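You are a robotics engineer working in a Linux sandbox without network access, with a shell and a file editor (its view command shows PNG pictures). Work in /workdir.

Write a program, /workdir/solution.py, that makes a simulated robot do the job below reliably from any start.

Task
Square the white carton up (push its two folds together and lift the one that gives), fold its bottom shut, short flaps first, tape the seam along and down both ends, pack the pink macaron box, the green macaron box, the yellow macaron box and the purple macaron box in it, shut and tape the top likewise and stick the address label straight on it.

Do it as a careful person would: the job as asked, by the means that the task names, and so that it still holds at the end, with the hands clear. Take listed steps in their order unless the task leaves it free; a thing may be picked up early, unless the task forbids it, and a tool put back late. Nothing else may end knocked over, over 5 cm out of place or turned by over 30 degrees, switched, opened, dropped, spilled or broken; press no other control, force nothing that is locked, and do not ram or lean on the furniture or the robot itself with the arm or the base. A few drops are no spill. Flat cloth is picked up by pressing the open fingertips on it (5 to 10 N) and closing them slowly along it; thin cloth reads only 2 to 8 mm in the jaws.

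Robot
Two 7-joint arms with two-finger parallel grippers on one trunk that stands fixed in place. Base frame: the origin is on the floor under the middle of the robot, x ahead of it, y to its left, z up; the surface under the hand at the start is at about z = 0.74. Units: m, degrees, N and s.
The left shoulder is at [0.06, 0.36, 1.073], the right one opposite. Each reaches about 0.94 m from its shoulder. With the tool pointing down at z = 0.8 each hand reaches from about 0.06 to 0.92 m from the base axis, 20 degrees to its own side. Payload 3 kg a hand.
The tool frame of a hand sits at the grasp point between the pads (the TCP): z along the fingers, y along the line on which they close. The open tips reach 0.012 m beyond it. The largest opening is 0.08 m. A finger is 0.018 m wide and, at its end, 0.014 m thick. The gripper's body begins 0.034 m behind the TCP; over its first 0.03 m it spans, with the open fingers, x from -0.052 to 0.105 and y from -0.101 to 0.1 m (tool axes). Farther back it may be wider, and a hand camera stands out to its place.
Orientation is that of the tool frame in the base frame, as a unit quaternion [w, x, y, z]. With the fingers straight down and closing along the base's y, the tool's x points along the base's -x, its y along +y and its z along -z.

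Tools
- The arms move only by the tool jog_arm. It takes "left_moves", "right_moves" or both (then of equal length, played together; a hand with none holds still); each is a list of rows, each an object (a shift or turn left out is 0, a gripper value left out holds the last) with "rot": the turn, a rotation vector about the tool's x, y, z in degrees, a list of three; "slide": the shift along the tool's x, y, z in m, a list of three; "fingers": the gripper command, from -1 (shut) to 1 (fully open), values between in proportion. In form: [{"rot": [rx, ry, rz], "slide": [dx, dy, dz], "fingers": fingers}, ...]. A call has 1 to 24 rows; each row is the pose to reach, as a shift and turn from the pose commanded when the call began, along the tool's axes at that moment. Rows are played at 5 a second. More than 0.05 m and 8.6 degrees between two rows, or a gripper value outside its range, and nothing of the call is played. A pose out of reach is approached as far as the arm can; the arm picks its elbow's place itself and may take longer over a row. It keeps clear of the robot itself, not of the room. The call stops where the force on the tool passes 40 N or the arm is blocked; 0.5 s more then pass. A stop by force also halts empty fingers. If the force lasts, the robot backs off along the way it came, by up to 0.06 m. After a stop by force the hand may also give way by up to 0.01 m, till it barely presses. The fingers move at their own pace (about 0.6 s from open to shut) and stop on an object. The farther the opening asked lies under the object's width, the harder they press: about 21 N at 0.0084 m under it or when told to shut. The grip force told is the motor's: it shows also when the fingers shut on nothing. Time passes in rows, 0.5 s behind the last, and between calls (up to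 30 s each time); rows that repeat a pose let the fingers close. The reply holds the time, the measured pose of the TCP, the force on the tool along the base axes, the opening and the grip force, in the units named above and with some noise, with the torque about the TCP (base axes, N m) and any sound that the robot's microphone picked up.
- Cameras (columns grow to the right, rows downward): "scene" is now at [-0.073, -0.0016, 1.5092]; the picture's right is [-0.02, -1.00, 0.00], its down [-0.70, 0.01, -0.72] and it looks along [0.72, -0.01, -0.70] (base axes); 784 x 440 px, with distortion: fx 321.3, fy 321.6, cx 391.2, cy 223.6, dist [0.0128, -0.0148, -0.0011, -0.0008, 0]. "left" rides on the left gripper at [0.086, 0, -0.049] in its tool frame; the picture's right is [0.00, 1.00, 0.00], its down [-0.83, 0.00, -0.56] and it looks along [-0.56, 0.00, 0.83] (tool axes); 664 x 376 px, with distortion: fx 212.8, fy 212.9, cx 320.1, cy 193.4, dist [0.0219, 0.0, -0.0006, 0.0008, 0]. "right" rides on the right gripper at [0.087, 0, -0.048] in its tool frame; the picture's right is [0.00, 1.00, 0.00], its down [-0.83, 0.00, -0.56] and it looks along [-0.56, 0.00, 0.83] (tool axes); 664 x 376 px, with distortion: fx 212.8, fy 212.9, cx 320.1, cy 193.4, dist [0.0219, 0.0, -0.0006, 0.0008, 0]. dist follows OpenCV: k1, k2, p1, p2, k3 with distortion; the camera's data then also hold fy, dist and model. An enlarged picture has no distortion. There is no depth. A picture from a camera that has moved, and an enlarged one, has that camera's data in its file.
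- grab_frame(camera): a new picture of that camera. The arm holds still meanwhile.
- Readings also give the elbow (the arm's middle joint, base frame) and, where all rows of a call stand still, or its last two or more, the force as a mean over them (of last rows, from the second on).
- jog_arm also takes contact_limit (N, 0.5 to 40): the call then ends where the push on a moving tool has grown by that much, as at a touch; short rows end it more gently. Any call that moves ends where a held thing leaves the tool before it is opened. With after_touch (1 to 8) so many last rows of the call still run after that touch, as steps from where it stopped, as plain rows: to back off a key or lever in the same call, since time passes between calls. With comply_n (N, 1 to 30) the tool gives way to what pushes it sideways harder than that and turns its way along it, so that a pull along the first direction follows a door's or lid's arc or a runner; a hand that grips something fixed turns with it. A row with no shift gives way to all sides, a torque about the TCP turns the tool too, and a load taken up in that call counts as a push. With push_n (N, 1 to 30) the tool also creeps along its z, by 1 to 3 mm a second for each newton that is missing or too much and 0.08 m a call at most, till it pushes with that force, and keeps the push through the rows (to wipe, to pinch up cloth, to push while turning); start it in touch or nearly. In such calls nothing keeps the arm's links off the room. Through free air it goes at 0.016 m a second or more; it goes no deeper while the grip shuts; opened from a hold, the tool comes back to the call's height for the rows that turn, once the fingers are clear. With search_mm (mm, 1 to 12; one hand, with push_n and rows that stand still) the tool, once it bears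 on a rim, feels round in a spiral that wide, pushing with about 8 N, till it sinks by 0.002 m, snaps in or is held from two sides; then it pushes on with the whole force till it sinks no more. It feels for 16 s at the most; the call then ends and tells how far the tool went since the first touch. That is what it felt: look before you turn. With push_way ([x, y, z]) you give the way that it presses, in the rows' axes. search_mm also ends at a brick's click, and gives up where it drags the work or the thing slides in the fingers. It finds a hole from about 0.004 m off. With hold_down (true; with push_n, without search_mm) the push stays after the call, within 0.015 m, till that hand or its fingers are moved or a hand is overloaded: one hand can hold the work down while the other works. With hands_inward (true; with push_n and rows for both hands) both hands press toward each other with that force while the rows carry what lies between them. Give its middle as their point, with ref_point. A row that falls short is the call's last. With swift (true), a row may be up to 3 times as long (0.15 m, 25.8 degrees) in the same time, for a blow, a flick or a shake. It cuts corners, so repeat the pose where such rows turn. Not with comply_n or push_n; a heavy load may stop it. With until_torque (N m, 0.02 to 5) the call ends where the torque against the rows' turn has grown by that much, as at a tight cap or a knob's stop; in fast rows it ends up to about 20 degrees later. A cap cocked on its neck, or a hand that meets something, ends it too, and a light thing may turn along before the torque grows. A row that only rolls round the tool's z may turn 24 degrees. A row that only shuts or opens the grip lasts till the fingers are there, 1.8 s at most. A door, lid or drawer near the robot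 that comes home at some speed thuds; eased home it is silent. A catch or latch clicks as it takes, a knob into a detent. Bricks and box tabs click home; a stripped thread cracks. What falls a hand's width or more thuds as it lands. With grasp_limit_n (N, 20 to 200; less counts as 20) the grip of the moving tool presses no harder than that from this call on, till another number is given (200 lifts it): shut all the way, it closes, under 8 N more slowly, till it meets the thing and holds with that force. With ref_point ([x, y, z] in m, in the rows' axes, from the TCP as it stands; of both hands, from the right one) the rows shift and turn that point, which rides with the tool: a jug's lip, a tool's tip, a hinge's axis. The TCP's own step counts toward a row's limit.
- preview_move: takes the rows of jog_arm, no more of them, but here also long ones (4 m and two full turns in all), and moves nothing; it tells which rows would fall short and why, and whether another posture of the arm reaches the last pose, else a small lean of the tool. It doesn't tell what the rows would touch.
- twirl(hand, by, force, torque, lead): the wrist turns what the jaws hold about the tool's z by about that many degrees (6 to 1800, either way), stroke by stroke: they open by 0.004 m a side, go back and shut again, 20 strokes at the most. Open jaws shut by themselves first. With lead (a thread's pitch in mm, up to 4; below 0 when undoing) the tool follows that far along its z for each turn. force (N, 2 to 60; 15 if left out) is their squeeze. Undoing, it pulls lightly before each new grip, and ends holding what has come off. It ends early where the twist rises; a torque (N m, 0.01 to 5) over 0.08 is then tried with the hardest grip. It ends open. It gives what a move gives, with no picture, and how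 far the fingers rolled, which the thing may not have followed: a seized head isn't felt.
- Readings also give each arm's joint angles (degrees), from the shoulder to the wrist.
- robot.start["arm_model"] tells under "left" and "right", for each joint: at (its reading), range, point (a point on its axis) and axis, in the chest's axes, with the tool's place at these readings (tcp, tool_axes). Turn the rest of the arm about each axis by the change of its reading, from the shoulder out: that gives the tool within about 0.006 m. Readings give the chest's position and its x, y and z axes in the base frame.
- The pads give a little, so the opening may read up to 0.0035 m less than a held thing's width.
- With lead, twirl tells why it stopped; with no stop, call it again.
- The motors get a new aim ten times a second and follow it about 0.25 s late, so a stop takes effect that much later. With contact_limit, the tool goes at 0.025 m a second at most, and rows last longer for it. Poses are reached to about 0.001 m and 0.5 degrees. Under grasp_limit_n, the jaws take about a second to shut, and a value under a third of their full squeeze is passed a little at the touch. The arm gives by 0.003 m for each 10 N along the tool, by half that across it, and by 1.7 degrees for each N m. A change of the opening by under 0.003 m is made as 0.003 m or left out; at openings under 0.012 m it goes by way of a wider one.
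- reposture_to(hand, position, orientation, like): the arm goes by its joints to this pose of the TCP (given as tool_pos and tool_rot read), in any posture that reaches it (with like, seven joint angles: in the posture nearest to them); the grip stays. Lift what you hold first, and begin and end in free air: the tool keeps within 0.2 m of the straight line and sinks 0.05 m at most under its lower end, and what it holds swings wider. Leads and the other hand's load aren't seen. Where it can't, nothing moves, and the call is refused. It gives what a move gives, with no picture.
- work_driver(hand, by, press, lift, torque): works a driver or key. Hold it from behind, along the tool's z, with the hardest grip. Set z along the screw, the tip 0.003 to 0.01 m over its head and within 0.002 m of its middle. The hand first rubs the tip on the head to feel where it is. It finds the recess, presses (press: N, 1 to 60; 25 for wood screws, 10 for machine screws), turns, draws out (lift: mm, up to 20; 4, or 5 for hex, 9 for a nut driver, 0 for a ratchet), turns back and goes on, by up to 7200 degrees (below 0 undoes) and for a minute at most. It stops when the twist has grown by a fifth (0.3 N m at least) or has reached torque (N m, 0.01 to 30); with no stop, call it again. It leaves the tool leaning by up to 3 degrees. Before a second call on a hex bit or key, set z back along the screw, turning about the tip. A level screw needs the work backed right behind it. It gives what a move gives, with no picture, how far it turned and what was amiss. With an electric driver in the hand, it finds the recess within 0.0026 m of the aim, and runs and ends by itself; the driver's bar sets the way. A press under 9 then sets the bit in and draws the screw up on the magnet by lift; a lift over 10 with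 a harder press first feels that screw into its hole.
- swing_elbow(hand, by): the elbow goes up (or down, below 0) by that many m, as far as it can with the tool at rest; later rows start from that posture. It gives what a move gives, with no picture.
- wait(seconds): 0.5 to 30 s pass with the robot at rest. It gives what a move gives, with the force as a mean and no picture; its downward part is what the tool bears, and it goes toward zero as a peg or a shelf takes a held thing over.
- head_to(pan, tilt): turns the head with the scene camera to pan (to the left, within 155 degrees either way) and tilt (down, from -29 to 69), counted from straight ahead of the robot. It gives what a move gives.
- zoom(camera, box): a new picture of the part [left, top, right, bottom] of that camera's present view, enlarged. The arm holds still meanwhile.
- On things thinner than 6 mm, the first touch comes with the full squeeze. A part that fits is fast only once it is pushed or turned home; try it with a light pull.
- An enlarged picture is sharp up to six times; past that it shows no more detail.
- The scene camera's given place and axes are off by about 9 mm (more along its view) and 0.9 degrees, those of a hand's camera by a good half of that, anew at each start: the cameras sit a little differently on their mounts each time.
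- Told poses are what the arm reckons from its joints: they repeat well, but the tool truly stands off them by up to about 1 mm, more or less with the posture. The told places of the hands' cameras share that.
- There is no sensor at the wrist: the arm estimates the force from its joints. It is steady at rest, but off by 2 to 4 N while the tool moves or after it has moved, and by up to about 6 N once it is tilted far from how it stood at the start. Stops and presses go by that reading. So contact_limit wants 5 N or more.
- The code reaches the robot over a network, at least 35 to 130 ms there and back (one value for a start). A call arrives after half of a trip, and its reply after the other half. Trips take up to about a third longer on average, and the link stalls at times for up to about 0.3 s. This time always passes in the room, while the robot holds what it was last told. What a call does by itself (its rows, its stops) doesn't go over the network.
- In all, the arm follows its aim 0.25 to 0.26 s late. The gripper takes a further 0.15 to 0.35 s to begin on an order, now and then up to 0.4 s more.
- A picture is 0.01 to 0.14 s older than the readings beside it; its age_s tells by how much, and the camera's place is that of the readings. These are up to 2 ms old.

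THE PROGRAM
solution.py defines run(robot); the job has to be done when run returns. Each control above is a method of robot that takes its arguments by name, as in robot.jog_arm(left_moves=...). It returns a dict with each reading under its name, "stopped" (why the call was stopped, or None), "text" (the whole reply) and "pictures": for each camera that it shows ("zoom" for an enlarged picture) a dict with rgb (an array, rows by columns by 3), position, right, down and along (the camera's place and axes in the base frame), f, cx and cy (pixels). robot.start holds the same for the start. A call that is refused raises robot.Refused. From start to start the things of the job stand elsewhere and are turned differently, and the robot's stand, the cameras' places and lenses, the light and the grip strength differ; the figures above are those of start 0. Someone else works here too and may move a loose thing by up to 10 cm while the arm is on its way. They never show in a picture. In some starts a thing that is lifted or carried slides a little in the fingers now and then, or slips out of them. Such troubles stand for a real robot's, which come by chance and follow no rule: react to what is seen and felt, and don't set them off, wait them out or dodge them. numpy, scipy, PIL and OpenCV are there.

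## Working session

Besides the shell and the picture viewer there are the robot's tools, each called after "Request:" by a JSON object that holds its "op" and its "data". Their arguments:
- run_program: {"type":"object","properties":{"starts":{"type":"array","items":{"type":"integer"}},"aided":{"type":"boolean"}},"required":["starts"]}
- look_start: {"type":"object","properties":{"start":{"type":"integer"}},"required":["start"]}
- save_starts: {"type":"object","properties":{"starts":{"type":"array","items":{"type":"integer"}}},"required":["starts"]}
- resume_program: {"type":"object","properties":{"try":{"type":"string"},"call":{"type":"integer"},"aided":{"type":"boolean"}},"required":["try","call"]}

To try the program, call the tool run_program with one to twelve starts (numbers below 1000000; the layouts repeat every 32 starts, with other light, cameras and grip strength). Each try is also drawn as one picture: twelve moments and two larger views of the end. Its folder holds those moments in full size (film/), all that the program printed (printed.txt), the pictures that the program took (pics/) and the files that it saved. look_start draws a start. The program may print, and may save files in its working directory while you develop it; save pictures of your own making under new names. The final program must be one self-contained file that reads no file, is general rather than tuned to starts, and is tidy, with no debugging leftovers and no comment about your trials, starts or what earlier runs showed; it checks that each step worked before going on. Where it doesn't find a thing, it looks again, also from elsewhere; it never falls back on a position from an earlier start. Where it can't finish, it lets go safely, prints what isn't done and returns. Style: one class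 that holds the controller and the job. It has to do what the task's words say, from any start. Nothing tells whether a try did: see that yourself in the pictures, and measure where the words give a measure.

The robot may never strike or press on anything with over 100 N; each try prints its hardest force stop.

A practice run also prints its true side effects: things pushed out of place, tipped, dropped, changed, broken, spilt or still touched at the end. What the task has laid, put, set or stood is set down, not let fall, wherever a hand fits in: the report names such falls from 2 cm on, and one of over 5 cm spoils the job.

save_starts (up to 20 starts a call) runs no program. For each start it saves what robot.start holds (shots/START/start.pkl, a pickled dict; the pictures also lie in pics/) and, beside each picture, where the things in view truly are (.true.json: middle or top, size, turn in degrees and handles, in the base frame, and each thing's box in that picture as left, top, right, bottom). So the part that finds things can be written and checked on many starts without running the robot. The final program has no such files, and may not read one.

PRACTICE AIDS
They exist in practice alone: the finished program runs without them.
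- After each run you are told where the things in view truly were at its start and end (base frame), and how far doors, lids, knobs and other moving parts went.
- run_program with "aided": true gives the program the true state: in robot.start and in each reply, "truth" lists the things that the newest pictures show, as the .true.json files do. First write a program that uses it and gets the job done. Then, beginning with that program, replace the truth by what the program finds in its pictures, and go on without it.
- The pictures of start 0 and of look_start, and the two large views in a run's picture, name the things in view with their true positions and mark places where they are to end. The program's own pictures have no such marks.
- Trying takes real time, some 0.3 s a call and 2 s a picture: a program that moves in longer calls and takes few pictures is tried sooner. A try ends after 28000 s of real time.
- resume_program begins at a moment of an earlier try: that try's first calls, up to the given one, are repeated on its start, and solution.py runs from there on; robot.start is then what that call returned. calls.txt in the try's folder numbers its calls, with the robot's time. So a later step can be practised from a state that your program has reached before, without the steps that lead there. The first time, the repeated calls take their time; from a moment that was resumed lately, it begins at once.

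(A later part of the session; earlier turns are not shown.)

Request:
{"op": "run_program", "data": {"starts": [209,210,211,214,215,216,217,195,198], "aided": true}}

```text
start 209: the program ran to its end; ended at 942 s after 508 calls; force stops 0; side effects: none; picture: runs/047_start209/film.png
truly, at the start (base frame, m): white carton middle [0.685, 0.224, 0.742], turned -78.0 degrees; pink macaron box middle [0.709, 0.536, 0.762], turned -152.0 degrees; white carton inside top [0.636, 0.214, 0.823], turned -78.0 degrees; green macaron box middle [0.556, 0.468, 0.762], turned 89.0 degrees; yellow macaron box middle [0.587, -0.398, 0.762], turned -140.0 degrees; purple macaron box middle [0.76, -0.408, 0.762], turned -128.0 degrees; address label middle [0.838, 0.391, 0.815], turned -88.0 degrees; white carton back bottom flap middle [0.624, 0.047, 0.751], turned to 0.0 degrees (shut 90.0, open 0.0); white carton right bottom flap middle [0.635, 0.014, 0.745], turned to -0.0 degrees (shut 90.0, open 0.0); white carton left bottom flap middle [0.587, 0.239, 0.748], turned to 0.0 degrees (shut 90.0, open 0.0); red tape gun middle [0.672, -0.182, 0.769], turned 3.0 degrees; white carton front bottom flap middle [0.591, 0.204, 0.742], turned to 0.0 degrees (shut 90.0, open 0.0); white carton left wall middle [0.677, 0.258, 0.748], turned to 2.0 degrees (shut 90.0, open 0.0); white carton back wall middle [0.718, 0.068, 0.751], turned to 178.0 degrees (shut 90.0, open 0.0); white carton left top flap middle [0.768, 0.278, 0.748], turned to 0.0 degrees (shut 90.0, open 0.0); white carton front top flap middle [0.779, 0.244, 0.742], turned to 0.0 degrees (shut 90.0, open 0.0)
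truly, at the end (base frame, m): white carton middle [0.599, 0.111, 0.797], turned -12.0 degrees; pink macaron box middle [0.671, 0.011, 0.77], turned -103.0 degrees; white carton inside top [0.582, 0.031, 0.748], turned -12.0 degrees; green macaron box middle [0.499, 0.049, 0.77], turned 78.0 degrees; address label middle [0.594, 0.064, 0.855], turned -103.0 degrees; white carton front top flap middle [0.591, 0.072, 0.853], turned to 90.2 degrees (shut 90.0, open 0.0); white carton left top flap middle [0.511, 0.048, 0.849], turned to 89.9 degrees (shut 90.0, open 0.0); white carton back top flap middle [0.58, -0.01, 0.853], turned to 90.0 degrees (shut 90.0, open 0.0); white carton right top flap middle [0.66, 0.013, 0.849], turned to 89.9 degrees (shut 90.0, open 0.0); white carton back wall middle [0.571, -0.05, 0.797], turned to 92.4 degrees (shut 90.0, open 0.0); white carton left wall middle [0.471, 0.055, 0.797], turned to 87.6 degrees (shut 90.0, open 0.0); red tape gun middle [0.673, -0.18, 0.769], turned 3.0 degrees; white carton front bottom flap middle [0.591, 0.072, 0.742], turned to 90.0 degrees (shut 90.0, open 0.0); white carton left bottom flap middle [0.511, 0.048, 0.745], turned to 89.7 degrees (shut 90.0, open 0.0)
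truly, parts that move: white carton back bottom flap turns from 90 (shut) to 0 (open) degrees: 0 at the start, -78.7 to 90.4 on the way, 90 at the end; white carton right bottom flap turns from 90 (shut) to 0 (open) degrees: -0 at the start, -0 to 120.2 on the way, 89.7 at the end; white carton left bottom flap turns from 90 (shut) to 0 (open) degrees: 0 at the start, 0 to 122.6 on the way, 89.7 at the end; white carton front bottom flap turns from 90 (shut) to 0 (open) degrees: 0 at the start, -79.5 to 90.3 on the way, 90 at the end; white carton left wall turns from 90 (shut) to 0 (open) degrees: 2 at the start, 2 to 125.2 on the way, 87.6 at the end; white carton back wall turns from 90 (shut) to 0 (open) degrees: 178 at the start, 54.8 to 178 on the way, 92.4 at the end; white carton left top flap turns from 90 (shut) to 0 (open) degrees: 0 at the start, -98.2 to 121.4 on the way, 89.9 at the end; white carton front top flap turns from 90 (shut) to 0 (open) degrees: 0 at the start, -85.5 to 90.3 on the way, 90.2 at the end
The carton is packed, taped and labelled.

start 210: the program ran to its end; ended at 734 s after 352 calls; force stops 0; side effects: none; picture: runs/047_start210/film.png
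truly, at the start (base frame, m): pink macaron box middle [0.533, 0.401, 0.762], turned -179.0 degrees; white carton inside top [0.592, 0.144, 0.823], turned -103.0 degrees; green macaron box middle [0.586, 0.562, 0.762], turned 31.0 degrees; yellow macaron box middle [0.639, -0.412, 0.762], turned 101.0 degrees; purple macaron box middle [0.752, -0.443, 0.762], turned -107.0 degrees; address label middle [0.657, 0.387, 0.815], turned -86.0 degrees; white carton back bottom flap middle [0.51, -0.001, 0.751], turned to 0.0 degrees (shut 90.0, open 0.0); white carton back wall middle [0.604, -0.022, 0.751], turned to 178.0 degrees (shut 90.0, open 0.0); white carton left bottom flap middle [0.558, 0.188, 0.748], turned to 0.0 degrees (shut 90.0, open 0.0); white carton front bottom flap middle [0.546, 0.155, 0.742], turned to 0.0 degrees (shut 90.0, open 0.0); white carton left wall middle [0.648, 0.168, 0.748], turned to 2.0 degrees (shut 90.0, open 0.0); white carton back top flap middle [0.698, -0.044, 0.751], turned to 0.0 degrees (shut 90.0, open 0.0); label feeder middle [0.683, 0.389, 0.777], turned -86.0 degrees; red tape gun middle [0.672, -0.235, 0.769], turned -3.0 degrees; white carton left top flap middle [0.738, 0.147, 0.748], turned to 0.0 degrees (shut 90.0, open 0.0); white carton front top flap middle [0.734, 0.112, 0.742], turned to 0.0 degrees (shut 90.0, open 0.0)
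truly, at the end (base frame, m): white carton middle [0.56, 0.098, 0.876], turned 169.0 degrees; pink macaron box middle [0.533, 0.401, 0.762], turned -179.0 degrees; white carton inside top [0.544, 0.018, 0.926], turned 169.0 degrees; green macaron box middle [0.586, 0.562, 0.762], turned 31.0 degrees; yellow macaron box middle [0.637, -0.431, 0.762], turned 100.0 degrees; purple macaron box middle [0.752, -0.443, 0.762], turned -107.0 degrees; address label middle [0.657, 0.389, 0.815], turned -87.0 degrees; white carton front bottom flap middle [0.552, 0.058, 0.932], turned to 90.2 degrees (shut 90.0, open 0.0); white carton back bottom flap middle [0.53, -0.021, 0.932], turned to 90.0 degrees (shut 90.0, open 0.0); white carton right bottom flap middle [0.466, 0.032, 0.928], turned to 90.0 degrees (shut 90.0, open 0.0); white carton back wall middle [0.522, -0.061, 0.876], turned to 92.4 degrees (shut 90.0, open 0.0); white carton left bottom flap middle [0.616, 0.005, 0.928], turned to 90.0 degrees (shut 90.0, open 0.0); white carton right wall middle [0.426, 0.041, 0.876], turned to 87.6 degrees (shut 90.0, open 0.0); red tape gun middle [0.654, -0.307, 0.782], turned -17.0 degrees; white carton left wall middle [0.655, -0.005, 0.876], turned to 87.6 degrees (shut 90.0, open 0.0); white carton front top flap middle [0.56, 0.097, 0.78], turned to 1.9 degrees (shut 90.0, open 0.0)
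truly, parts that move: white carton back bottom flap turns from 90 (shut) to 0 (open) degrees: 0 at the start, -78.3 to 90.3 on the way, 90 at the end; white carton back wall turns from 90 (shut) to 0 (open) degrees: 178 at the start, 54.1 to 178 on the way, 92.4 at the end; white carton left bottom flap turns from 90 (shut) to 0 (open) degrees: 0 at the start, 0 to 121.8 on the way, 90 at the end; white carton front bottom flap turns from 90 (shut) to 0 (open) degrees: 0 at the start, -78.2 to 90.3 on the way, 90.2 at the end; white carton left wall turns from 90 (shut) to 0 (open) degrees: 2 at the start, 2 to 125.9 on the way, 87.6 at the end; white carton back top flap turns from 90 (shut) to 0 (open) degrees: 0 at the start, 0 to 2.7 on the way, 0.7 at the end; white carton left top flap turns from 90 (shut) to 0 (open) degrees: 0 at the start, 0 to 0 on the way, 0 at the end; white carton front top flap turns from 90 (shut) to 0 (open) degrees: 0 at the start, -0.1 to 2 on the way, 1.9 at the end
Stopped because the tape gun could not be gripped. Not done: tape the bottom; turn the carton upright; pack the boxes; fold the top shut; tape the top; stick the label on

start 211: the program ran to its end; ended at 567 s after 290 calls; force stops 0; side effects: pc purple was dropped, not set down; purple macaron box was let fall 17 cm into its place; picture: runs/047_start211/film.png
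truly, at the start (base frame, m): white carton middle [0.705, 0.052, 0.742], turned -86.0 degrees; pink macaron box middle [0.625, 0.212, 0.762], turned 1.0 degrees; white carton inside top [0.655, 0.049, 0.823], turned -86.0 degrees; green macaron box middle [0.608, 0.344, 0.762], turned 38.0 degrees; yellow macaron box middle [0.604, -0.532, 0.762], turned 117.0 degrees; purple macaron box middle [0.753, -0.562, 0.762], turned -157.0 degrees; address label middle [0.805, 0.25, 0.815], turned -90.0 degrees; white carton left bottom flap middle [0.61, 0.08, 0.748], turned to 0.0 degrees (shut 90.0, open 0.0); white carton left wall middle [0.702, 0.087, 0.748], turned to 2.0 degrees (shut 90.0, open 0.0); white carton front bottom flap middle [0.609, 0.045, 0.742], turned to 0.0 degrees (shut 90.0, open 0.0); label feeder middle [0.831, 0.25, 0.777], turned -90.0 degrees; red tape gun middle [0.714, -0.351, 0.769], turned 2.0 degrees; white carton right bottom flap middle [0.628, -0.149, 0.745], turned to -0.0 degrees (shut 90.0, open 0.0); white carton left top flap middle [0.794, 0.095, 0.748], turned to 0.0 degrees (shut 90.0, open 0.0); white carton back bottom flap middle [0.621, -0.114, 0.751], turned to 0.0 degrees (shut 90.0, open 0.0); white carton front top flap middle [0.801, 0.06, 0.742], turned to 0.0 degrees (shut 90.0, open 0.0)
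truly, at the end (base frame, m): white carton middle [0.6, 0.08, 0.797], turned -12.0 degrees; pink macaron box middle [0.673, -0.017, 0.77], turned -101.0 degrees; white carton inside top [0.582, 0.0, 0.748], turned -12.0 degrees; green macaron box middle [0.496, 0.02, 0.77], turned 80.0 degrees; yellow macaron box middle [0.622, -0.009, 0.77], turned 79.0 degrees; purple macaron box middle [0.592, 0.027, 0.81], turned -165.0 degrees; address label middle [0.805, 0.25, 0.815], turned -90.0 degrees; white carton back top flap middle [0.569, -0.091, 0.892], turned to -14.4 degrees (shut 90.0, open 0.0); white carton front top flap middle [0.602, 0.09, 0.893], turned to -14.1 degrees (shut 90.0, open 0.0); white carton left top flap middle [0.502, 0.019, 0.875], turned to 49.9 degrees (shut 90.0, open 0.0); white carton right top flap middle [0.669, -0.02, 0.875], turned to 50.5 degrees (shut 90.0, open 0.0); white carton back wall middle [0.571, -0.081, 0.797], turned to 92.4 degrees (shut 90.0, open 0.0); red tape gun middle [0.714, -0.349, 0.769], turned 2.0 degrees; white carton left wall middle [0.471, 0.024, 0.797], turned to 87.6 degrees (shut 90.0, open 0.0); white carton right wall middle [0.7, -0.025, 0.797], turned to 87.6 degrees (shut 90.0, open 0.0)
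truly, parts that move: white carton left bottom flap turns from 90 (shut) to 0 (open) degrees: 0 at the start, 0 to 120.1 on the way, 89.7 at the end; white carton left wall turns from 90 (shut) to 0 (open) degrees: 2 at the start, 2 to 125.6 on the way, 87.6 at the end; white carton front bottom flap turns from 90 (shut) to 0 (open) degrees: 0 at the start, -79.1 to 90.3 on the way, 90 at the end; white carton right bottom flap turns from 90 (shut) to 0 (open) degrees: -0 at the start, -0 to 121.1 on the way, 89.7 at the end; white carton left top flap turns from 90 (shut) to 0 (open) degrees: 0 at the start, -100 to 90.5 on the way, 49.9 at the end; white carton back bottom flap turns from 90 (shut) to 0 (open) degrees: 0 at the start, -78.2 to 90.3 on the way, 90 at the end; white carton front top flap turns from 90 (shut) to 0 (open) degrees: 0 at the start, -84.7 to 1.6 on the way, -14.1 at the end; white carton right wall turns from 90 (shut) to 0 (open) degrees: 2 at the start, 2 to 125.6 on the way, 87.6 at the end
Stopped because the short flaps did not stay down. Not done: fold the top shut; tape the top; stick the label on

start 214: the program ran to its end; ended at 864 s after 492 calls; force stops 0; side effects: none; picture: runs/047_start214/film.png
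truly, at the start (base frame, m): white carton middle [0.645, 0.18, 0.742], turned -90.0 degrees; pink macaron box middle [0.575, 0.362, 0.762], turned 1.0 degrees; white carton inside top [0.595, 0.18, 0.823], turned -90.0 degrees; green macaron box middle [0.519, 0.5, 0.762], turned 78.0 degrees; yellow macaron box middle [0.625, -0.376, 0.762], turned 81.0 degrees; purple macaron box middle [0.821, -0.365, 0.762], turned -92.0 degrees; address label middle [0.755, 0.4, 0.815], turned -90.0 degrees; red tape gun middle [0.664, -0.201, 0.769], turned 2.0 degrees; white carton right wall middle [0.645, -0.015, 0.745], turned to 2.0 degrees (shut 90.0, open 0.0); white carton right bottom flap middle [0.553, -0.015, 0.745], turned to -0.0 degrees (shut 90.0, open 0.0); white carton back wall middle [0.645, 0.02, 0.751], turned to 178.0 degrees (shut 90.0, open 0.0); white carton right top flap middle [0.737, -0.015, 0.745], turned to -0.0 degrees (shut 90.0, open 0.0); white carton back bottom flap middle [0.549, 0.02, 0.751], turned to 0.0 degrees (shut 90.0, open 0.0); white carton back top flap middle [0.741, 0.02, 0.751], turned to 0.0 degrees (shut 90.0, open 0.0); white carton left bottom flap middle [0.552, 0.215, 0.748], turned to 0.0 degrees (shut 90.0, open 0.0); label feeder middle [0.781, 0.4, 0.777], turned -90.0 degrees
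truly, at the end (base frame, m): white carton middle [0.562, 0.093, 0.797], turned -12.0 degrees; pink macaron box middle [0.636, -0.005, 0.77], turned -101.0 degrees; white carton inside top [0.545, 0.013, 0.748], turned -12.0 degrees; green macaron box middle [0.463, 0.03, 0.77], turned 79.0 degrees; purple macaron box middle [0.511, 0.023, 0.769], turned -101.0 degrees; address label middle [0.556, 0.044, 0.855], turned -102.0 degrees; white carton front top flap middle [0.554, 0.053, 0.853], turned to 90.2 degrees (shut 90.0, open 0.0); white carton back top flap middle [0.543, -0.029, 0.853], turned to 89.9 degrees (shut 90.0, open 0.0); white carton left top flap middle [0.474, 0.029, 0.849], turned to 89.9 degrees (shut 90.0, open 0.0); white carton back wall middle [0.535, -0.068, 0.797], turned to 92.3 degrees (shut 90.0, open 0.0); red tape gun middle [0.67, -0.214, 0.769], turned 11.0 degrees; white carton right top flap middle [0.623, -0.005, 0.849], turned to 89.9 degrees (shut 90.0, open 0.0); white carton left wall middle [0.434, 0.036, 0.797], turned to 87.7 degrees (shut 90.0, open 0.0); white carton right wall middle [0.663, -0.012, 0.797], turned to 87.7 degrees (shut 90.0, open 0.0); label feeder middle [0.781, 0.4, 0.777], turned -90.0 degrees; white carton front bottom flap middle [0.554, 0.053, 0.742], turned to 90.0 degrees (shut 90.0, open 0.0)
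truly, parts that move: white carton right wall turns from 90 (shut) to 0 (open) degrees: 2 at the start, 2 to 125.7 on the way, 87.7 at the end; white carton right bottom flap turns from 90 (shut) to 0 (open) degrees: -0 at the start, -0 to 119.7 on the way, 89.7 at the end; white carton back wall turns from 90 (shut) to 0 (open) degrees: 178 at the start, 54.3 to 178 on the way, 92.3 at the end; white carton right top flap turns from 90 (shut) to 0 (open) degrees: -0 at the start, -97 to 126 on the way, 89.9 at the end; white carton back bottom flap turns from 90 (shut) to 0 (open) degrees: 0 at the start, -78.6 to 90.3 on the way, 90 at the end; white carton back top flap turns from 90 (shut) to 0 (open) degrees: 0 at the start, -84.7 to 90.3 on the way, 89.9 at the end; white carton left bottom flap turns from 90 (shut) to 0 (open) degrees: 0 at the start, 0 to 120.8 on the way, 89.7 at the end; white carton left wall turns from 90 (shut) to 0 (open) degrees: 2 at the start, 2 to 125.7 on the way, 87.7 at the end
The carton is packed, taped and labelled.

start 215: the program ran to its end; ended at 261 s after 139 calls; force stops 0; side effects: none; picture: runs/047_start215/film.png
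truly, at the start (base frame, m): pink macaron box middle [0.575, 0.312, 0.762], turned 1.0 degrees; white carton inside top [0.595, 0.13, 0.823], turned -90.0 degrees; green macaron box middle [0.618, 0.422, 0.762], turned -157.0 degrees; yellow macaron box middle [0.525, -0.431, 0.762], turned 116.0 degrees; purple macaron box middle [0.751, -0.441, 0.762], turned -17.0 degrees; address label middle [0.755, 0.35, 0.815], turned -90.0 degrees; red tape gun middle [0.664, -0.251, 0.769], turned 2.0 degrees; white carton right wall middle [0.645, -0.065, 0.745], turned to 2.0 degrees (shut 90.0, open 0.0); white carton right bottom flap middle [0.553, -0.065, 0.745], turned to -0.0 degrees (shut 90.0, open 0.0); white carton back wall middle [0.645, -0.03, 0.751], turned to 178.0 degrees (shut 90.0, open 0.0); white carton back bottom flap middle [0.549, -0.03, 0.751], turned to 0.0 degrees (shut 90.0, open 0.0); white carton left bottom flap middle [0.553, 0.165, 0.748], turned to 0.0 degrees (shut 90.0, open 0.0); white carton back top flap middle [0.741, -0.03, 0.751], turned to 0.0 degrees (shut 90.0, open 0.0); white carton front bottom flap middle [0.549, 0.13, 0.742], turned to 0.0 degrees (shut 90.0, open 0.0); white carton left wall middle [0.645, 0.165, 0.748], turned to 2.0 degrees (shut 90.0, open 0.0); white carton left top flap middle [0.737, 0.165, 0.748], turned to 0.0 degrees (shut 90.0, open 0.0)
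truly, at the end (base frame, m): pink macaron box middle [0.575, 0.312, 0.762], turned 1.0 degrees; white carton inside top [0.561, 0.01, 0.926], turned 168.0 degrees; green macaron box middle [0.618, 0.422, 0.762], turned -157.0 degrees; yellow macaron box middle [0.525, -0.431, 0.762], turned 116.0 degrees; purple macaron box middle [0.751, -0.441, 0.762], turned -17.0 degrees; address label middle [0.755, 0.35, 0.815], turned -90.0 degrees; white carton front bottom flap middle [0.571, 0.058, 0.957], turned to 53.0 degrees (shut 90.0, open 0.0); white carton back bottom flap middle [0.544, -0.037, 0.957], turned to 52.9 degrees (shut 90.0, open 0.0); white carton right bottom flap middle [0.483, 0.025, 0.929], turned to 88.8 degrees (shut 90.0, open 0.0); white carton back wall middle [0.537, -0.068, 0.876], turned to 92.4 degrees (shut 90.0, open 0.0); white carton left bottom flap middle [0.632, -0.004, 0.929], turned to 88.8 degrees (shut 90.0, open 0.0); white carton right wall middle [0.443, 0.035, 0.876], turned to 87.6 degrees (shut 90.0, open 0.0); red tape gun middle [0.627, -0.141, 0.789], turned -15.0 degrees; white carton left wall middle [0.672, -0.014, 0.876], turned to 87.6 degrees (shut 90.0, open 0.0); white carton front top flap middle [0.577, 0.089, 0.78], turned to 1.7 degrees (shut 90.0, open 0.0); white carton back top flap middle [0.537, -0.067, 0.78], turned to 1.3 degrees (shut 90.0, open 0.0)
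truly, parts that move: white carton right wall turns from 90 (shut) to 0 (open) degrees: 2 at the start, 2 to 126 on the way, 87.6 at the end; white carton right bottom flap turns from 90 (shut) to 0 (open) degrees: -0 at the start, -0 to 122.8 on the way, 88.8 at the end; white carton back wall turns from 90 (shut) to 0 (open) degrees: 178 at the start, 54 to 178 on the way, 92.4 at the end; white carton back bottom flap turns from 90 (shut) to 0 (open) degrees: 0 at the start, -78.6 to 90 on the way, 52.9 at the end; white carton left bottom flap turns from 90 (shut) to 0 (open) degrees: 0 at the start, 0 to 117.6 on the way, 88.8 at the end; white carton back top flap turns from 90 (shut) to 0 (open) degrees: 0 at the start, 0 to 2.7 on the way, 1.3 at the end; white carton front bottom flap turns from 90 (shut) to 0 (open) degrees: 0 at the start, -78.3 to 90 on the way, 53 at the end; white carton left wall turns from 90 (shut) to 0 (open) degrees: 2 at the start, 2 to 126 on the way, 87.6 at the end
Stopped because these things are not to be seen: gun. Not done: tape the bottom; turn the carton upright; pack the boxes; fold the top shut; tape the top; stick the label on

start 216: the program ran to its end; ended at 559 s after 312 calls; force stops 0; side effects: pc yellow was dropped, not set down; yellow macaron box was let fall 17 cm into its place; picture: runs/047_start216/film.png
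truly, at the start (base frame, m): pink macaron box middle [0.539, 0.286, 0.762], turned -37.0 degrees; white carton inside top [0.657, 0.068, 0.823], turned -114.0 degrees; green macaron box middle [0.567, 0.491, 0.762], turned -53.0 degrees; yellow macaron box middle [0.57, -0.375, 0.762], turned 1.0 degrees; purple macaron box middle [0.721, -0.495, 0.762], turned -138.0 degrees; address label middle [0.786, 0.385, 0.815], turned -120.0 degrees; white carton right bottom flap middle [0.539, -0.094, 0.745], turned to -0.0 degrees (shut 90.0, open 0.0); white carton right wall middle [0.624, -0.131, 0.745], turned to 2.0 degrees (shut 90.0, open 0.0); white carton back bottom flap middle [0.55, -0.06, 0.751], turned to 0.0 degrees (shut 90.0, open 0.0); white carton back wall middle [0.638, -0.099, 0.751], turned to 178.0 degrees (shut 90.0, open 0.0); white carton back top flap middle [0.727, -0.137, 0.751], turned to 0.0 degrees (shut 90.0, open 0.0); white carton left bottom flap middle [0.632, 0.117, 0.748], turned to 0.0 degrees (shut 90.0, open 0.0); white carton front bottom flap middle [0.614, 0.086, 0.742], turned to 0.0 degrees (shut 90.0, open 0.0); red tape gun middle [0.778, -0.257, 0.769], turned -6.0 degrees; white carton left wall middle [0.716, 0.08, 0.748], turned to 2.0 degrees (shut 90.0, open 0.0); label feeder middle [0.808, 0.372, 0.777], turned -120.0 degrees
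truly, at the end (base frame, m): white carton middle [0.568, 0.048, 0.797], turned -14.0 degrees; pink macaron box middle [0.639, -0.05, 0.77], turned -102.0 degrees; white carton inside top [0.549, -0.032, 0.748], turned -14.0 degrees; green macaron box middle [0.467, -0.009, 0.77], turned -103.0 degrees; yellow macaron box middle [0.533, 0.013, 0.799], turned -26.0 degrees; purple macaron box middle [0.72, -0.497, 0.762], turned -138.0 degrees; address label middle [0.786, 0.385, 0.815], turned -120.0 degrees; white carton back top flap middle [0.529, -0.142, 0.881], turned to -46.9 degrees (shut 90.0, open 0.0); white carton front top flap middle [0.575, 0.076, 0.881], turned to -45.7 degrees (shut 90.0, open 0.0); white carton right top flap middle [0.698, -0.066, 0.873], turned to -54.6 degrees (shut 90.0, open 0.0); white carton back wall middle [0.536, -0.113, 0.797], turned to 92.4 degrees (shut 90.0, open 0.0); white carton left top flap middle [0.405, 0.001, 0.872], turned to -56.4 degrees (shut 90.0, open 0.0); white carton right wall middle [0.666, -0.06, 0.797], turned to 87.6 degrees (shut 90.0, open 0.0); white carton back bottom flap middle [0.546, -0.073, 0.742], turned to 90.0 degrees (shut 90.0, open 0.0); white carton left wall middle [0.438, -0.006, 0.797], turned to 87.6 degrees (shut 90.0, open 0.0)
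truly, parts that move: white carton right bottom flap turns from 90 (shut) to 0 (open) degrees: -0 at the start, -0 to 121.4 on the way, 89.8 at the end; white carton right wall turns from 90 (shut) to 0 (open) degrees: 2 at the start, 2 to 125.8 on the way, 87.6 at the end; white carton back bottom flap turns from 90 (shut) to 0 (open) degrees: 0 at the start, -79.7 to 90.3 on the way, 90 at the end; white carton back wall turns from 90 (shut) to 0 (open) degrees: 178 at the start, 54.2 to 178 on the way, 92.4 at the end; white carton back top flap turns from 90 (shut) to 0 (open) degrees: 0 at the start, -85.3 to 2.8 on the way, -46.9 at the end; white carton left bottom flap turns from 90 (shut) to 0 (open) degrees: 0 at the start, 0 to 119.9 on the way, 89.8 at the end; white carton front bottom flap turns from 90 (shut) to 0 (open) degrees: 0 at the start, -78.8 to 90.3 on the way, 90.1 at the end; white carton left wall turns from 90 (shut) to 0 (open) degrees: 2 at the start, 2 to 125.8 on the way, 87.6 at the end
Stopped because a box does not go into the carton. Not done: pack the boxes; fold the top shut; tape the top; stick the label on

start 217: the program ran to its end; ended at 784 s after 441 calls; force stops 1, the hardest at 40 N; side effects: none; picture: runs/047_start217/film.png
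truly, at the start (base frame, m): pink macaron box middle [0.603, 0.237, 0.762], turned -6.0 degrees; white carton inside top [0.596, 0.051, 0.823], turned -96.0 degrees; green macaron box middle [0.741, 0.41, 0.762], turned -23.0 degrees; yellow macaron box middle [0.646, -0.522, 0.762], turned -96.0 degrees; purple macaron box middle [0.796, -0.501, 0.762], turned -136.0 degrees; address label middle [0.859, 0.272, 0.815], turned -103.0 degrees; white carton right bottom flap middle [0.534, -0.138, 0.745], turned to -0.0 degrees (shut 90.0, open 0.0); white carton back bottom flap middle [0.534, -0.103, 0.751], turned to 0.0 degrees (shut 90.0, open 0.0); white carton left bottom flap middle [0.557, 0.091, 0.748], turned to 0.0 degrees (shut 90.0, open 0.0); white carton back wall middle [0.629, -0.113, 0.751], turned to 178.0 degrees (shut 90.0, open 0.0); red tape gun middle [0.669, -0.326, 0.769], turned 3.0 degrees; white carton left wall middle [0.649, 0.081, 0.748], turned to 2.0 degrees (shut 90.0, open 0.0); white carton front bottom flap middle [0.55, 0.056, 0.742], turned to 0.0 degrees (shut 90.0, open 0.0); white carton back top flap middle [0.725, -0.122, 0.751], turned to 0.0 degrees (shut 90.0, open 0.0); white carton left top flap middle [0.741, 0.072, 0.748], turned to 0.0 degrees (shut 90.0, open 0.0); white carton front top flap middle [0.741, 0.037, 0.742], turned to 0.0 degrees (shut 90.0, open 0.0)
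truly, at the end (base frame, m): white carton middle [0.601, 0.084, 0.797], turned -11.0 degrees; pink macaron box middle [0.674, -0.016, 0.77], turned -101.0 degrees; white carton inside top [0.584, 0.004, 0.748], turned -11.0 degrees; green macaron box middle [0.498, 0.018, 0.771], turned -100.0 degrees; purple macaron box middle [0.548, 0.01, 0.769], turned -101.0 degrees; address label middle [0.859, 0.272, 0.815], turned -103.0 degrees; white carton front top flap middle [0.592, 0.044, 0.853], turned to 90.3 degrees (shut 90.0, open 0.0); white carton back top flap middle [0.582, -0.038, 0.853], turned to 90.0 degrees (shut 90.0, open 0.0); white carton left top flap middle [0.513, 0.02, 0.849], turned to 90.0 degrees (shut 90.0, open 0.0); white carton back wall middle [0.574, -0.078, 0.797], turned to 92.3 degrees (shut 90.0, open 0.0); red tape gun middle [0.643, -0.146, 0.767], turned -3.0 degrees; white carton right top flap middle [0.662, -0.014, 0.849], turned to 90.0 degrees (shut 90.0, open 0.0); white carton left wall middle [0.473, 0.026, 0.797], turned to 87.7 degrees (shut 90.0, open 0.0)
truly, parts that move: white carton right bottom flap turns from 90 (shut) to 0 (open) degrees: -0 at the start, -0 to 119.2 on the way, 89.7 at the end; white carton back bottom flap turns from 90 (shut) to 0 (open) degrees: 0 at the start, -78 to 90.4 on the way, 90 at the end; white carton left bottom flap turns from 90 (shut) to 0 (open) degrees: 0 at the start, 0 to 122.7 on the way, 89.7 at the end; white carton back wall turns from 90 (shut) to 0 (open) degrees: 178 at the start, 54.7 to 178 on the way, 92.3 at the end; white carton left wall turns from 90 (shut) to 0 (open) degrees: 2 at the start, 2 to 125.3 on the way, 87.7 at the end; white carton front bottom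 flap turns from 90 (shut) to 0 (open) degrees: 0 at the start, -79 to 90.3 on the way, 90 at the end; white carton back top flap turns from 90 (shut) to 0 (open) degrees: 0 at the start, -86.2 to 90.3 on the way, 90 at the end; white carton left top flap turns from 90 (shut) to 0 (open) degrees: 0 at the start, -98.6 to 121.5 on the way, 90 at the end
Stopped because stopped in row 3 (right hand): the force on the tool changed by as much as was asked; the commanded pose now lies on the row's line, as far along as the tool got. Not done: tape the top; stick the label on

start 195: the program ran to its end; ended at 1083 s after 593 calls; force stops 0; side effects: none; picture: runs/047_start195/film.png
truly, at the start (base frame, m): white carton middle [0.695, 0.13, 0.742], turned -90.0 degrees; pink macaron box middle [0.625, 0.312, 0.762], turned 1.0 degrees; white carton inside top [0.645, 0.13, 0.823], turned -90.0 degrees; green macaron box middle [0.65, 0.408, 0.762], turned -164.0 degrees; yellow macaron box middle [0.643, -0.419, 0.762], turned -48.0 degrees; purple macaron box middle [0.776, -0.431, 0.762], turned 90.0 degrees; address label middle [0.805, 0.35, 0.815], turned -90.0 degrees; red tape gun middle [0.714, -0.251, 0.769], turned 2.0 degrees; white carton left bottom flap middle [0.602, 0.165, 0.748], turned to 0.0 degrees (shut 90.0, open 0.0); white carton front bottom flap middle [0.599, 0.13, 0.742], turned to 0.0 degrees (shut 90.0, open 0.0); white carton right wall middle [0.695, -0.065, 0.745], turned to 2.0 degrees (shut 90.0, open 0.0); white carton right bottom flap middle [0.603, -0.065, 0.745], turned to -0.0 degrees (shut 90.0, open 0.0); white carton left wall middle [0.695, 0.165, 0.748], turned to 2.0 degrees (shut 90.0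, open 0.0); white carton back wall middle [0.695, -0.03, 0.751], turned to 178.0 degrees (shut 90.0, open 0.0); white carton back bottom flap middle [0.599, -0.03, 0.751], turned to 0.0 degrees (shut 90.0, open 0.0); white carton back top flap middle [0.791, -0.03, 0.751], turned to 0.0 degrees (shut 90.0, open 0.0)
truly, at the end (base frame, m): white carton middle [0.598, 0.082, 0.797], turned -12.0 degrees; pink macaron box middle [0.671, -0.016, 0.77], turned -102.0 degrees; white carton inside top [0.581, 0.003, 0.748], turned -12.0 degrees; green macaron box middle [0.498, 0.021, 0.77], turned 78.0 degrees; purple macaron box middle [0.546, 0.01, 0.77], turned 78.0 degrees; address label middle [0.592, 0.035, 0.855], turned -102.0 degrees; white carton front top flap middle [0.589, 0.043, 0.853], turned to 90.3 degrees (shut 90.0, open 0.0); white carton back top flap middle [0.579, -0.039, 0.853], turned to 90.0 degrees (shut 90.0, open 0.0); white carton left top flap middle [0.51, 0.019, 0.849], turned to 90.0 degrees (shut 90.0, open 0.0); white carton back wall middle [0.57, -0.079, 0.797], turned to 92.4 degrees (shut 90.0, open 0.0); white carton right top flap middle [0.658, -0.015, 0.849], turned to 90.0 degrees (shut 90.0, open 0.0); red tape gun middle [0.714, -0.249, 0.769], turned 1.0 degrees; white carton left wall middle [0.47, 0.026, 0.797], turned to 87.6 degrees (shut 90.0, open 0.0); white carton right wall middle [0.698, -0.022, 0.797], turned to 87.6 degrees (shut 90.0, open 0.0)
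truly, parts that move: white carton left bottom flap turns from 90 (shut) to 0 (open) degrees: 0 at the start, 0 to 122 on the way, 89.7 at the end; white carton front bottom flap turns from 90 (shut) to 0 (open) degrees: 0 at the start, -78.7 to 90.3 on the way, 90 at the end; white carton right wall turns from 90 (shut) to 0 (open) degrees: 2 at the start, 2 to 125.5 on the way, 87.6 at the end; white carton right bottom flap turns from 90 (shut) to 0 (open) degrees: -0 at the start, -0 to 120.5 on the way, 89.7 at the end; white carton left wall turns from 90 (shut) to 0 (open) degrees: 2 at the start, 2 to 125.5 on the way, 87.6 at the end; white carton back wall turns from 90 (shut) to 0 (open) degrees: 178 at the start, 54.5 to 178 on the way, 92.4 at the end; white carton back bottom flap turns from 90 (shut) to 0 (open) degrees: 0 at the start, -79.2 to 90.3 on the way, 90 at the end; white carton back top flap turns from 90 (shut) to 0 (open) degrees: 0 at the start, -85.2 to 90.3 on the way, 90 at the end
The carton is packed, taped and labelled.

start 198: the program ran to its end; ended at 1318 s after 621 calls; force stops 0; side effects: pc purple was dropped, not set down; picture: runs/047_start198/film.png
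truly, at the start (base frame, m): white carton middle [0.645, 0.13, 0.742], turned -90.0 degrees; pink macaron box middle [0.624, 0.292, 0.762], turned -8.0 degrees; white carton inside top [0.595, 0.13, 0.823], turned -90.0 degrees; green macaron box middle [0.594, 0.487, 0.762], turned 92.0 degrees; yellow macaron box middle [0.623, -0.404, 0.762], turned 77.0 degrees; purple macaron box middle [0.809, -0.446, 0.762], turned -116.0 degrees; address label middle [0.755, 0.35, 0.815], turned -90.0 degrees; white carton left bottom flap middle [0.552, 0.165, 0.748], turned to 0.0 degrees (shut 90.0, open 0.0); white carton left wall middle [0.645, 0.165, 0.748], turned to 2.0 degrees (shut 90.0, open 0.0); label feeder middle [0.781, 0.35, 0.777], turned -90.0 degrees; red tape gun middle [0.664, -0.251, 0.769], turned 2.0 degrees; white carton front bottom flap middle [0.549, 0.13, 0.742], turned to 0.0 degrees (shut 90.0, open 0.0); white carton left top flap middle [0.737, 0.165, 0.748], turned to 0.0 degrees (shut 90.0, open 0.0); white carton front top flap middle [0.741, 0.13, 0.742], turned to 0.0 degrees (shut 90.0, open 0.0); white carton right wall middle [0.645, -0.065, 0.745], turned to 2.0 degrees (shut 90.0, open 0.0); white carton back wall middle [0.645, -0.03, 0.751], turned to 178.0 degrees (shut 90.0, open 0.0)
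truly, at the end (base frame, m): white carton middle [0.566, 0.092, 0.797], turned -13.0 degrees; pink macaron box middle [0.635, -0.009, 0.77], turned -103.0 degrees; white carton inside top [0.548, 0.012, 0.748], turned -13.0 degrees; green macaron box middle [0.462, 0.03, 0.77], turned 80.0 degrees; address label middle [0.755, 0.35, 0.815], turned -90.0 degrees; white carton front top flap middle [0.557, 0.052, 0.853], turned to 90.2 degrees (shut 90.0, open 0.0); red tape gun middle [0.666, -0.32, 0.786], turned -3.0 degrees; white carton back top flap middle [0.545, -0.03, 0.853], turned to 89.9 degrees (shut 90.0, open 0.0); white carton left top flap middle [0.477, 0.029, 0.849], turned to 89.9 degrees (shut 90.0, open 0.0); white carton back wall middle [0.537, -0.069, 0.797], turned to 92.4 degrees (shut 90.0, open 0.0); white carton right top flap middle [0.625, -0.007, 0.849], turned to 89.9 degrees (shut 90.0, open 0.0); white carton left wall middle [0.437, 0.037, 0.797], turned to 87.6 degrees (shut 90.0, open 0.0); label feeder middle [0.781, 0.35, 0.777], turned -90.0 degrees; white carton right wall middle [0.665, -0.014, 0.797], turned to 87.6 degrees (shut 90.0, open 0.0)
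truly, parts that move: white carton left bottom flap turns from 90 (shut) to 0 (open) degrees: 0 at the start, 0 to 119.8 on the way, 89.7 at the end; white carton left wall turns from 90 (shut) to 0 (open) degrees: 2 at the start, 2 to 126.4 on the way, 87.6 at the end; white carton front bottom flap turns from 90 (shut) to 0 (open) degrees: 0 at the start, -78.6 to 90.3 on the way, 90 at the end; white carton left top flap turns from 90 (shut) to 0 (open) degrees: 0 at the start, -98.2 to 96.1 on the way, 89.9 at the end; white carton front top flap turns from 90 (shut) to 0 (open) degrees: 0 at the start, -85.4 to 90.3 on the way, 90.2 at the end; white carton right wall turns from 90 (shut) to 0 (open) degrees: 2 at the start, 2 to 126.4 on the way, 87.6 at the end; white carton back wall turns from 90 (shut) to 0 (open) degrees: 178 at the start, 53.6 to 178 on the way, 92.4 at the end; white carton right bottom flap turns from 90 (shut) to 0 (open) degrees: -0 at the start, -0 to 120.9 on the way, 89.7 at the end
Stopped because the tape gun could not be gripped. Not done: tape the top; stick the label on
```

```bash
cd /workdir; ls; ls dev; wc -l dev/*.py | tail -40; ls runs | tail -15
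```

```text
__pycache__
dev
pics
runs
shots
solution.py
start0
bak46
core.py
ctl.py
dbg.py
dry.py
dry2.py
dry3.py
dry4.py
dryall.sh
e1.py
e10.py
e11.py
e12.py
e13.py
e14.py
e15.py
e16.py
e17.py
e18.py
e2.py
e3.py
e4.py
e5.py
e6.py
e7.py
e8.py
e9.py
el.py
elmax.py
find.py
find_036.bak
find_039.bak
find_045.bak
geo.py
gl.sh
head.py
ik.py
job.py
job_027.bak
job_028.bak
job_029.bak
job_033.bak
job_036.bak
job_039.bak
job_040.bak
job_043.bak
lay.py
ld.py
mk.py
mk.sh
mont.py
off.py
pr.sh
see.py
see0.py
shares.py
t1.py
t10.py
t11.py
t12.py
t13.py
t14.py
t15.py
t16.py
t17.py
t18.py
t19.py
t2.py
t20.py
t21.py
t22.py
t23.py
t24.py
t25.py
t26.py
t27.py
t28.py
t29.py
t3.py
t30.py
t31.py
t32.py
t33.py
t34.py
t35.py
t36.py
t37.py
t38.py
t39.py
t4.py
t40.py
t41.py
t42.py
t43.py
t5.py
t6.py
t7.py
t8.py
t9.py
tl.sh
vw.py
x1.py
x2.py
x3.py
x4.py
x5.py
x6.py
x7.py
x8.py
    16 dev/t21.py
    18 dev/t22.py
    17 dev/t23.py
     3 dev/t24.py
    31 dev/t25.py
    16 dev/t26.py
    10 dev/t27.py
     8 dev/t28.py
    14 dev/t29.py
    20 dev/t3.py
    18 dev/t30.py
    13 dev/t31.py
     5 dev/t32.py
    12 dev/t33.py
    14 dev/t34.py
     6 dev/t35.py
     9 dev/t36.py
    12 dev/t37.py
    12 dev/t38.py
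    15 dev/t39.py
    14 dev/t4.py
     7 dev/t40.py
    15 dev/t41.py
    16 dev/t42.py
    12 dev/t43.py
    22 dev/t5.py
    24 dev/t6.py
    14 dev/t7.py
    29 dev/t8.py
    18 dev/t9.py
    17 dev/vw.py
     4 dev/x1.py
    20 dev/x2.py
    13 dev/x3.py
     8 dev/x4.py
    15 dev/x5.py
    20 dev/x6.py
    27 dev/x7.py
     8 dev/x8.py
  3677 total
046_start45
046_start46
046_start47
046_start52
046_start53
046_start64
047_start195
047_start198
047_start209
047_start210
047_start211
047_start214
047_start215
047_start216
047_start217
```

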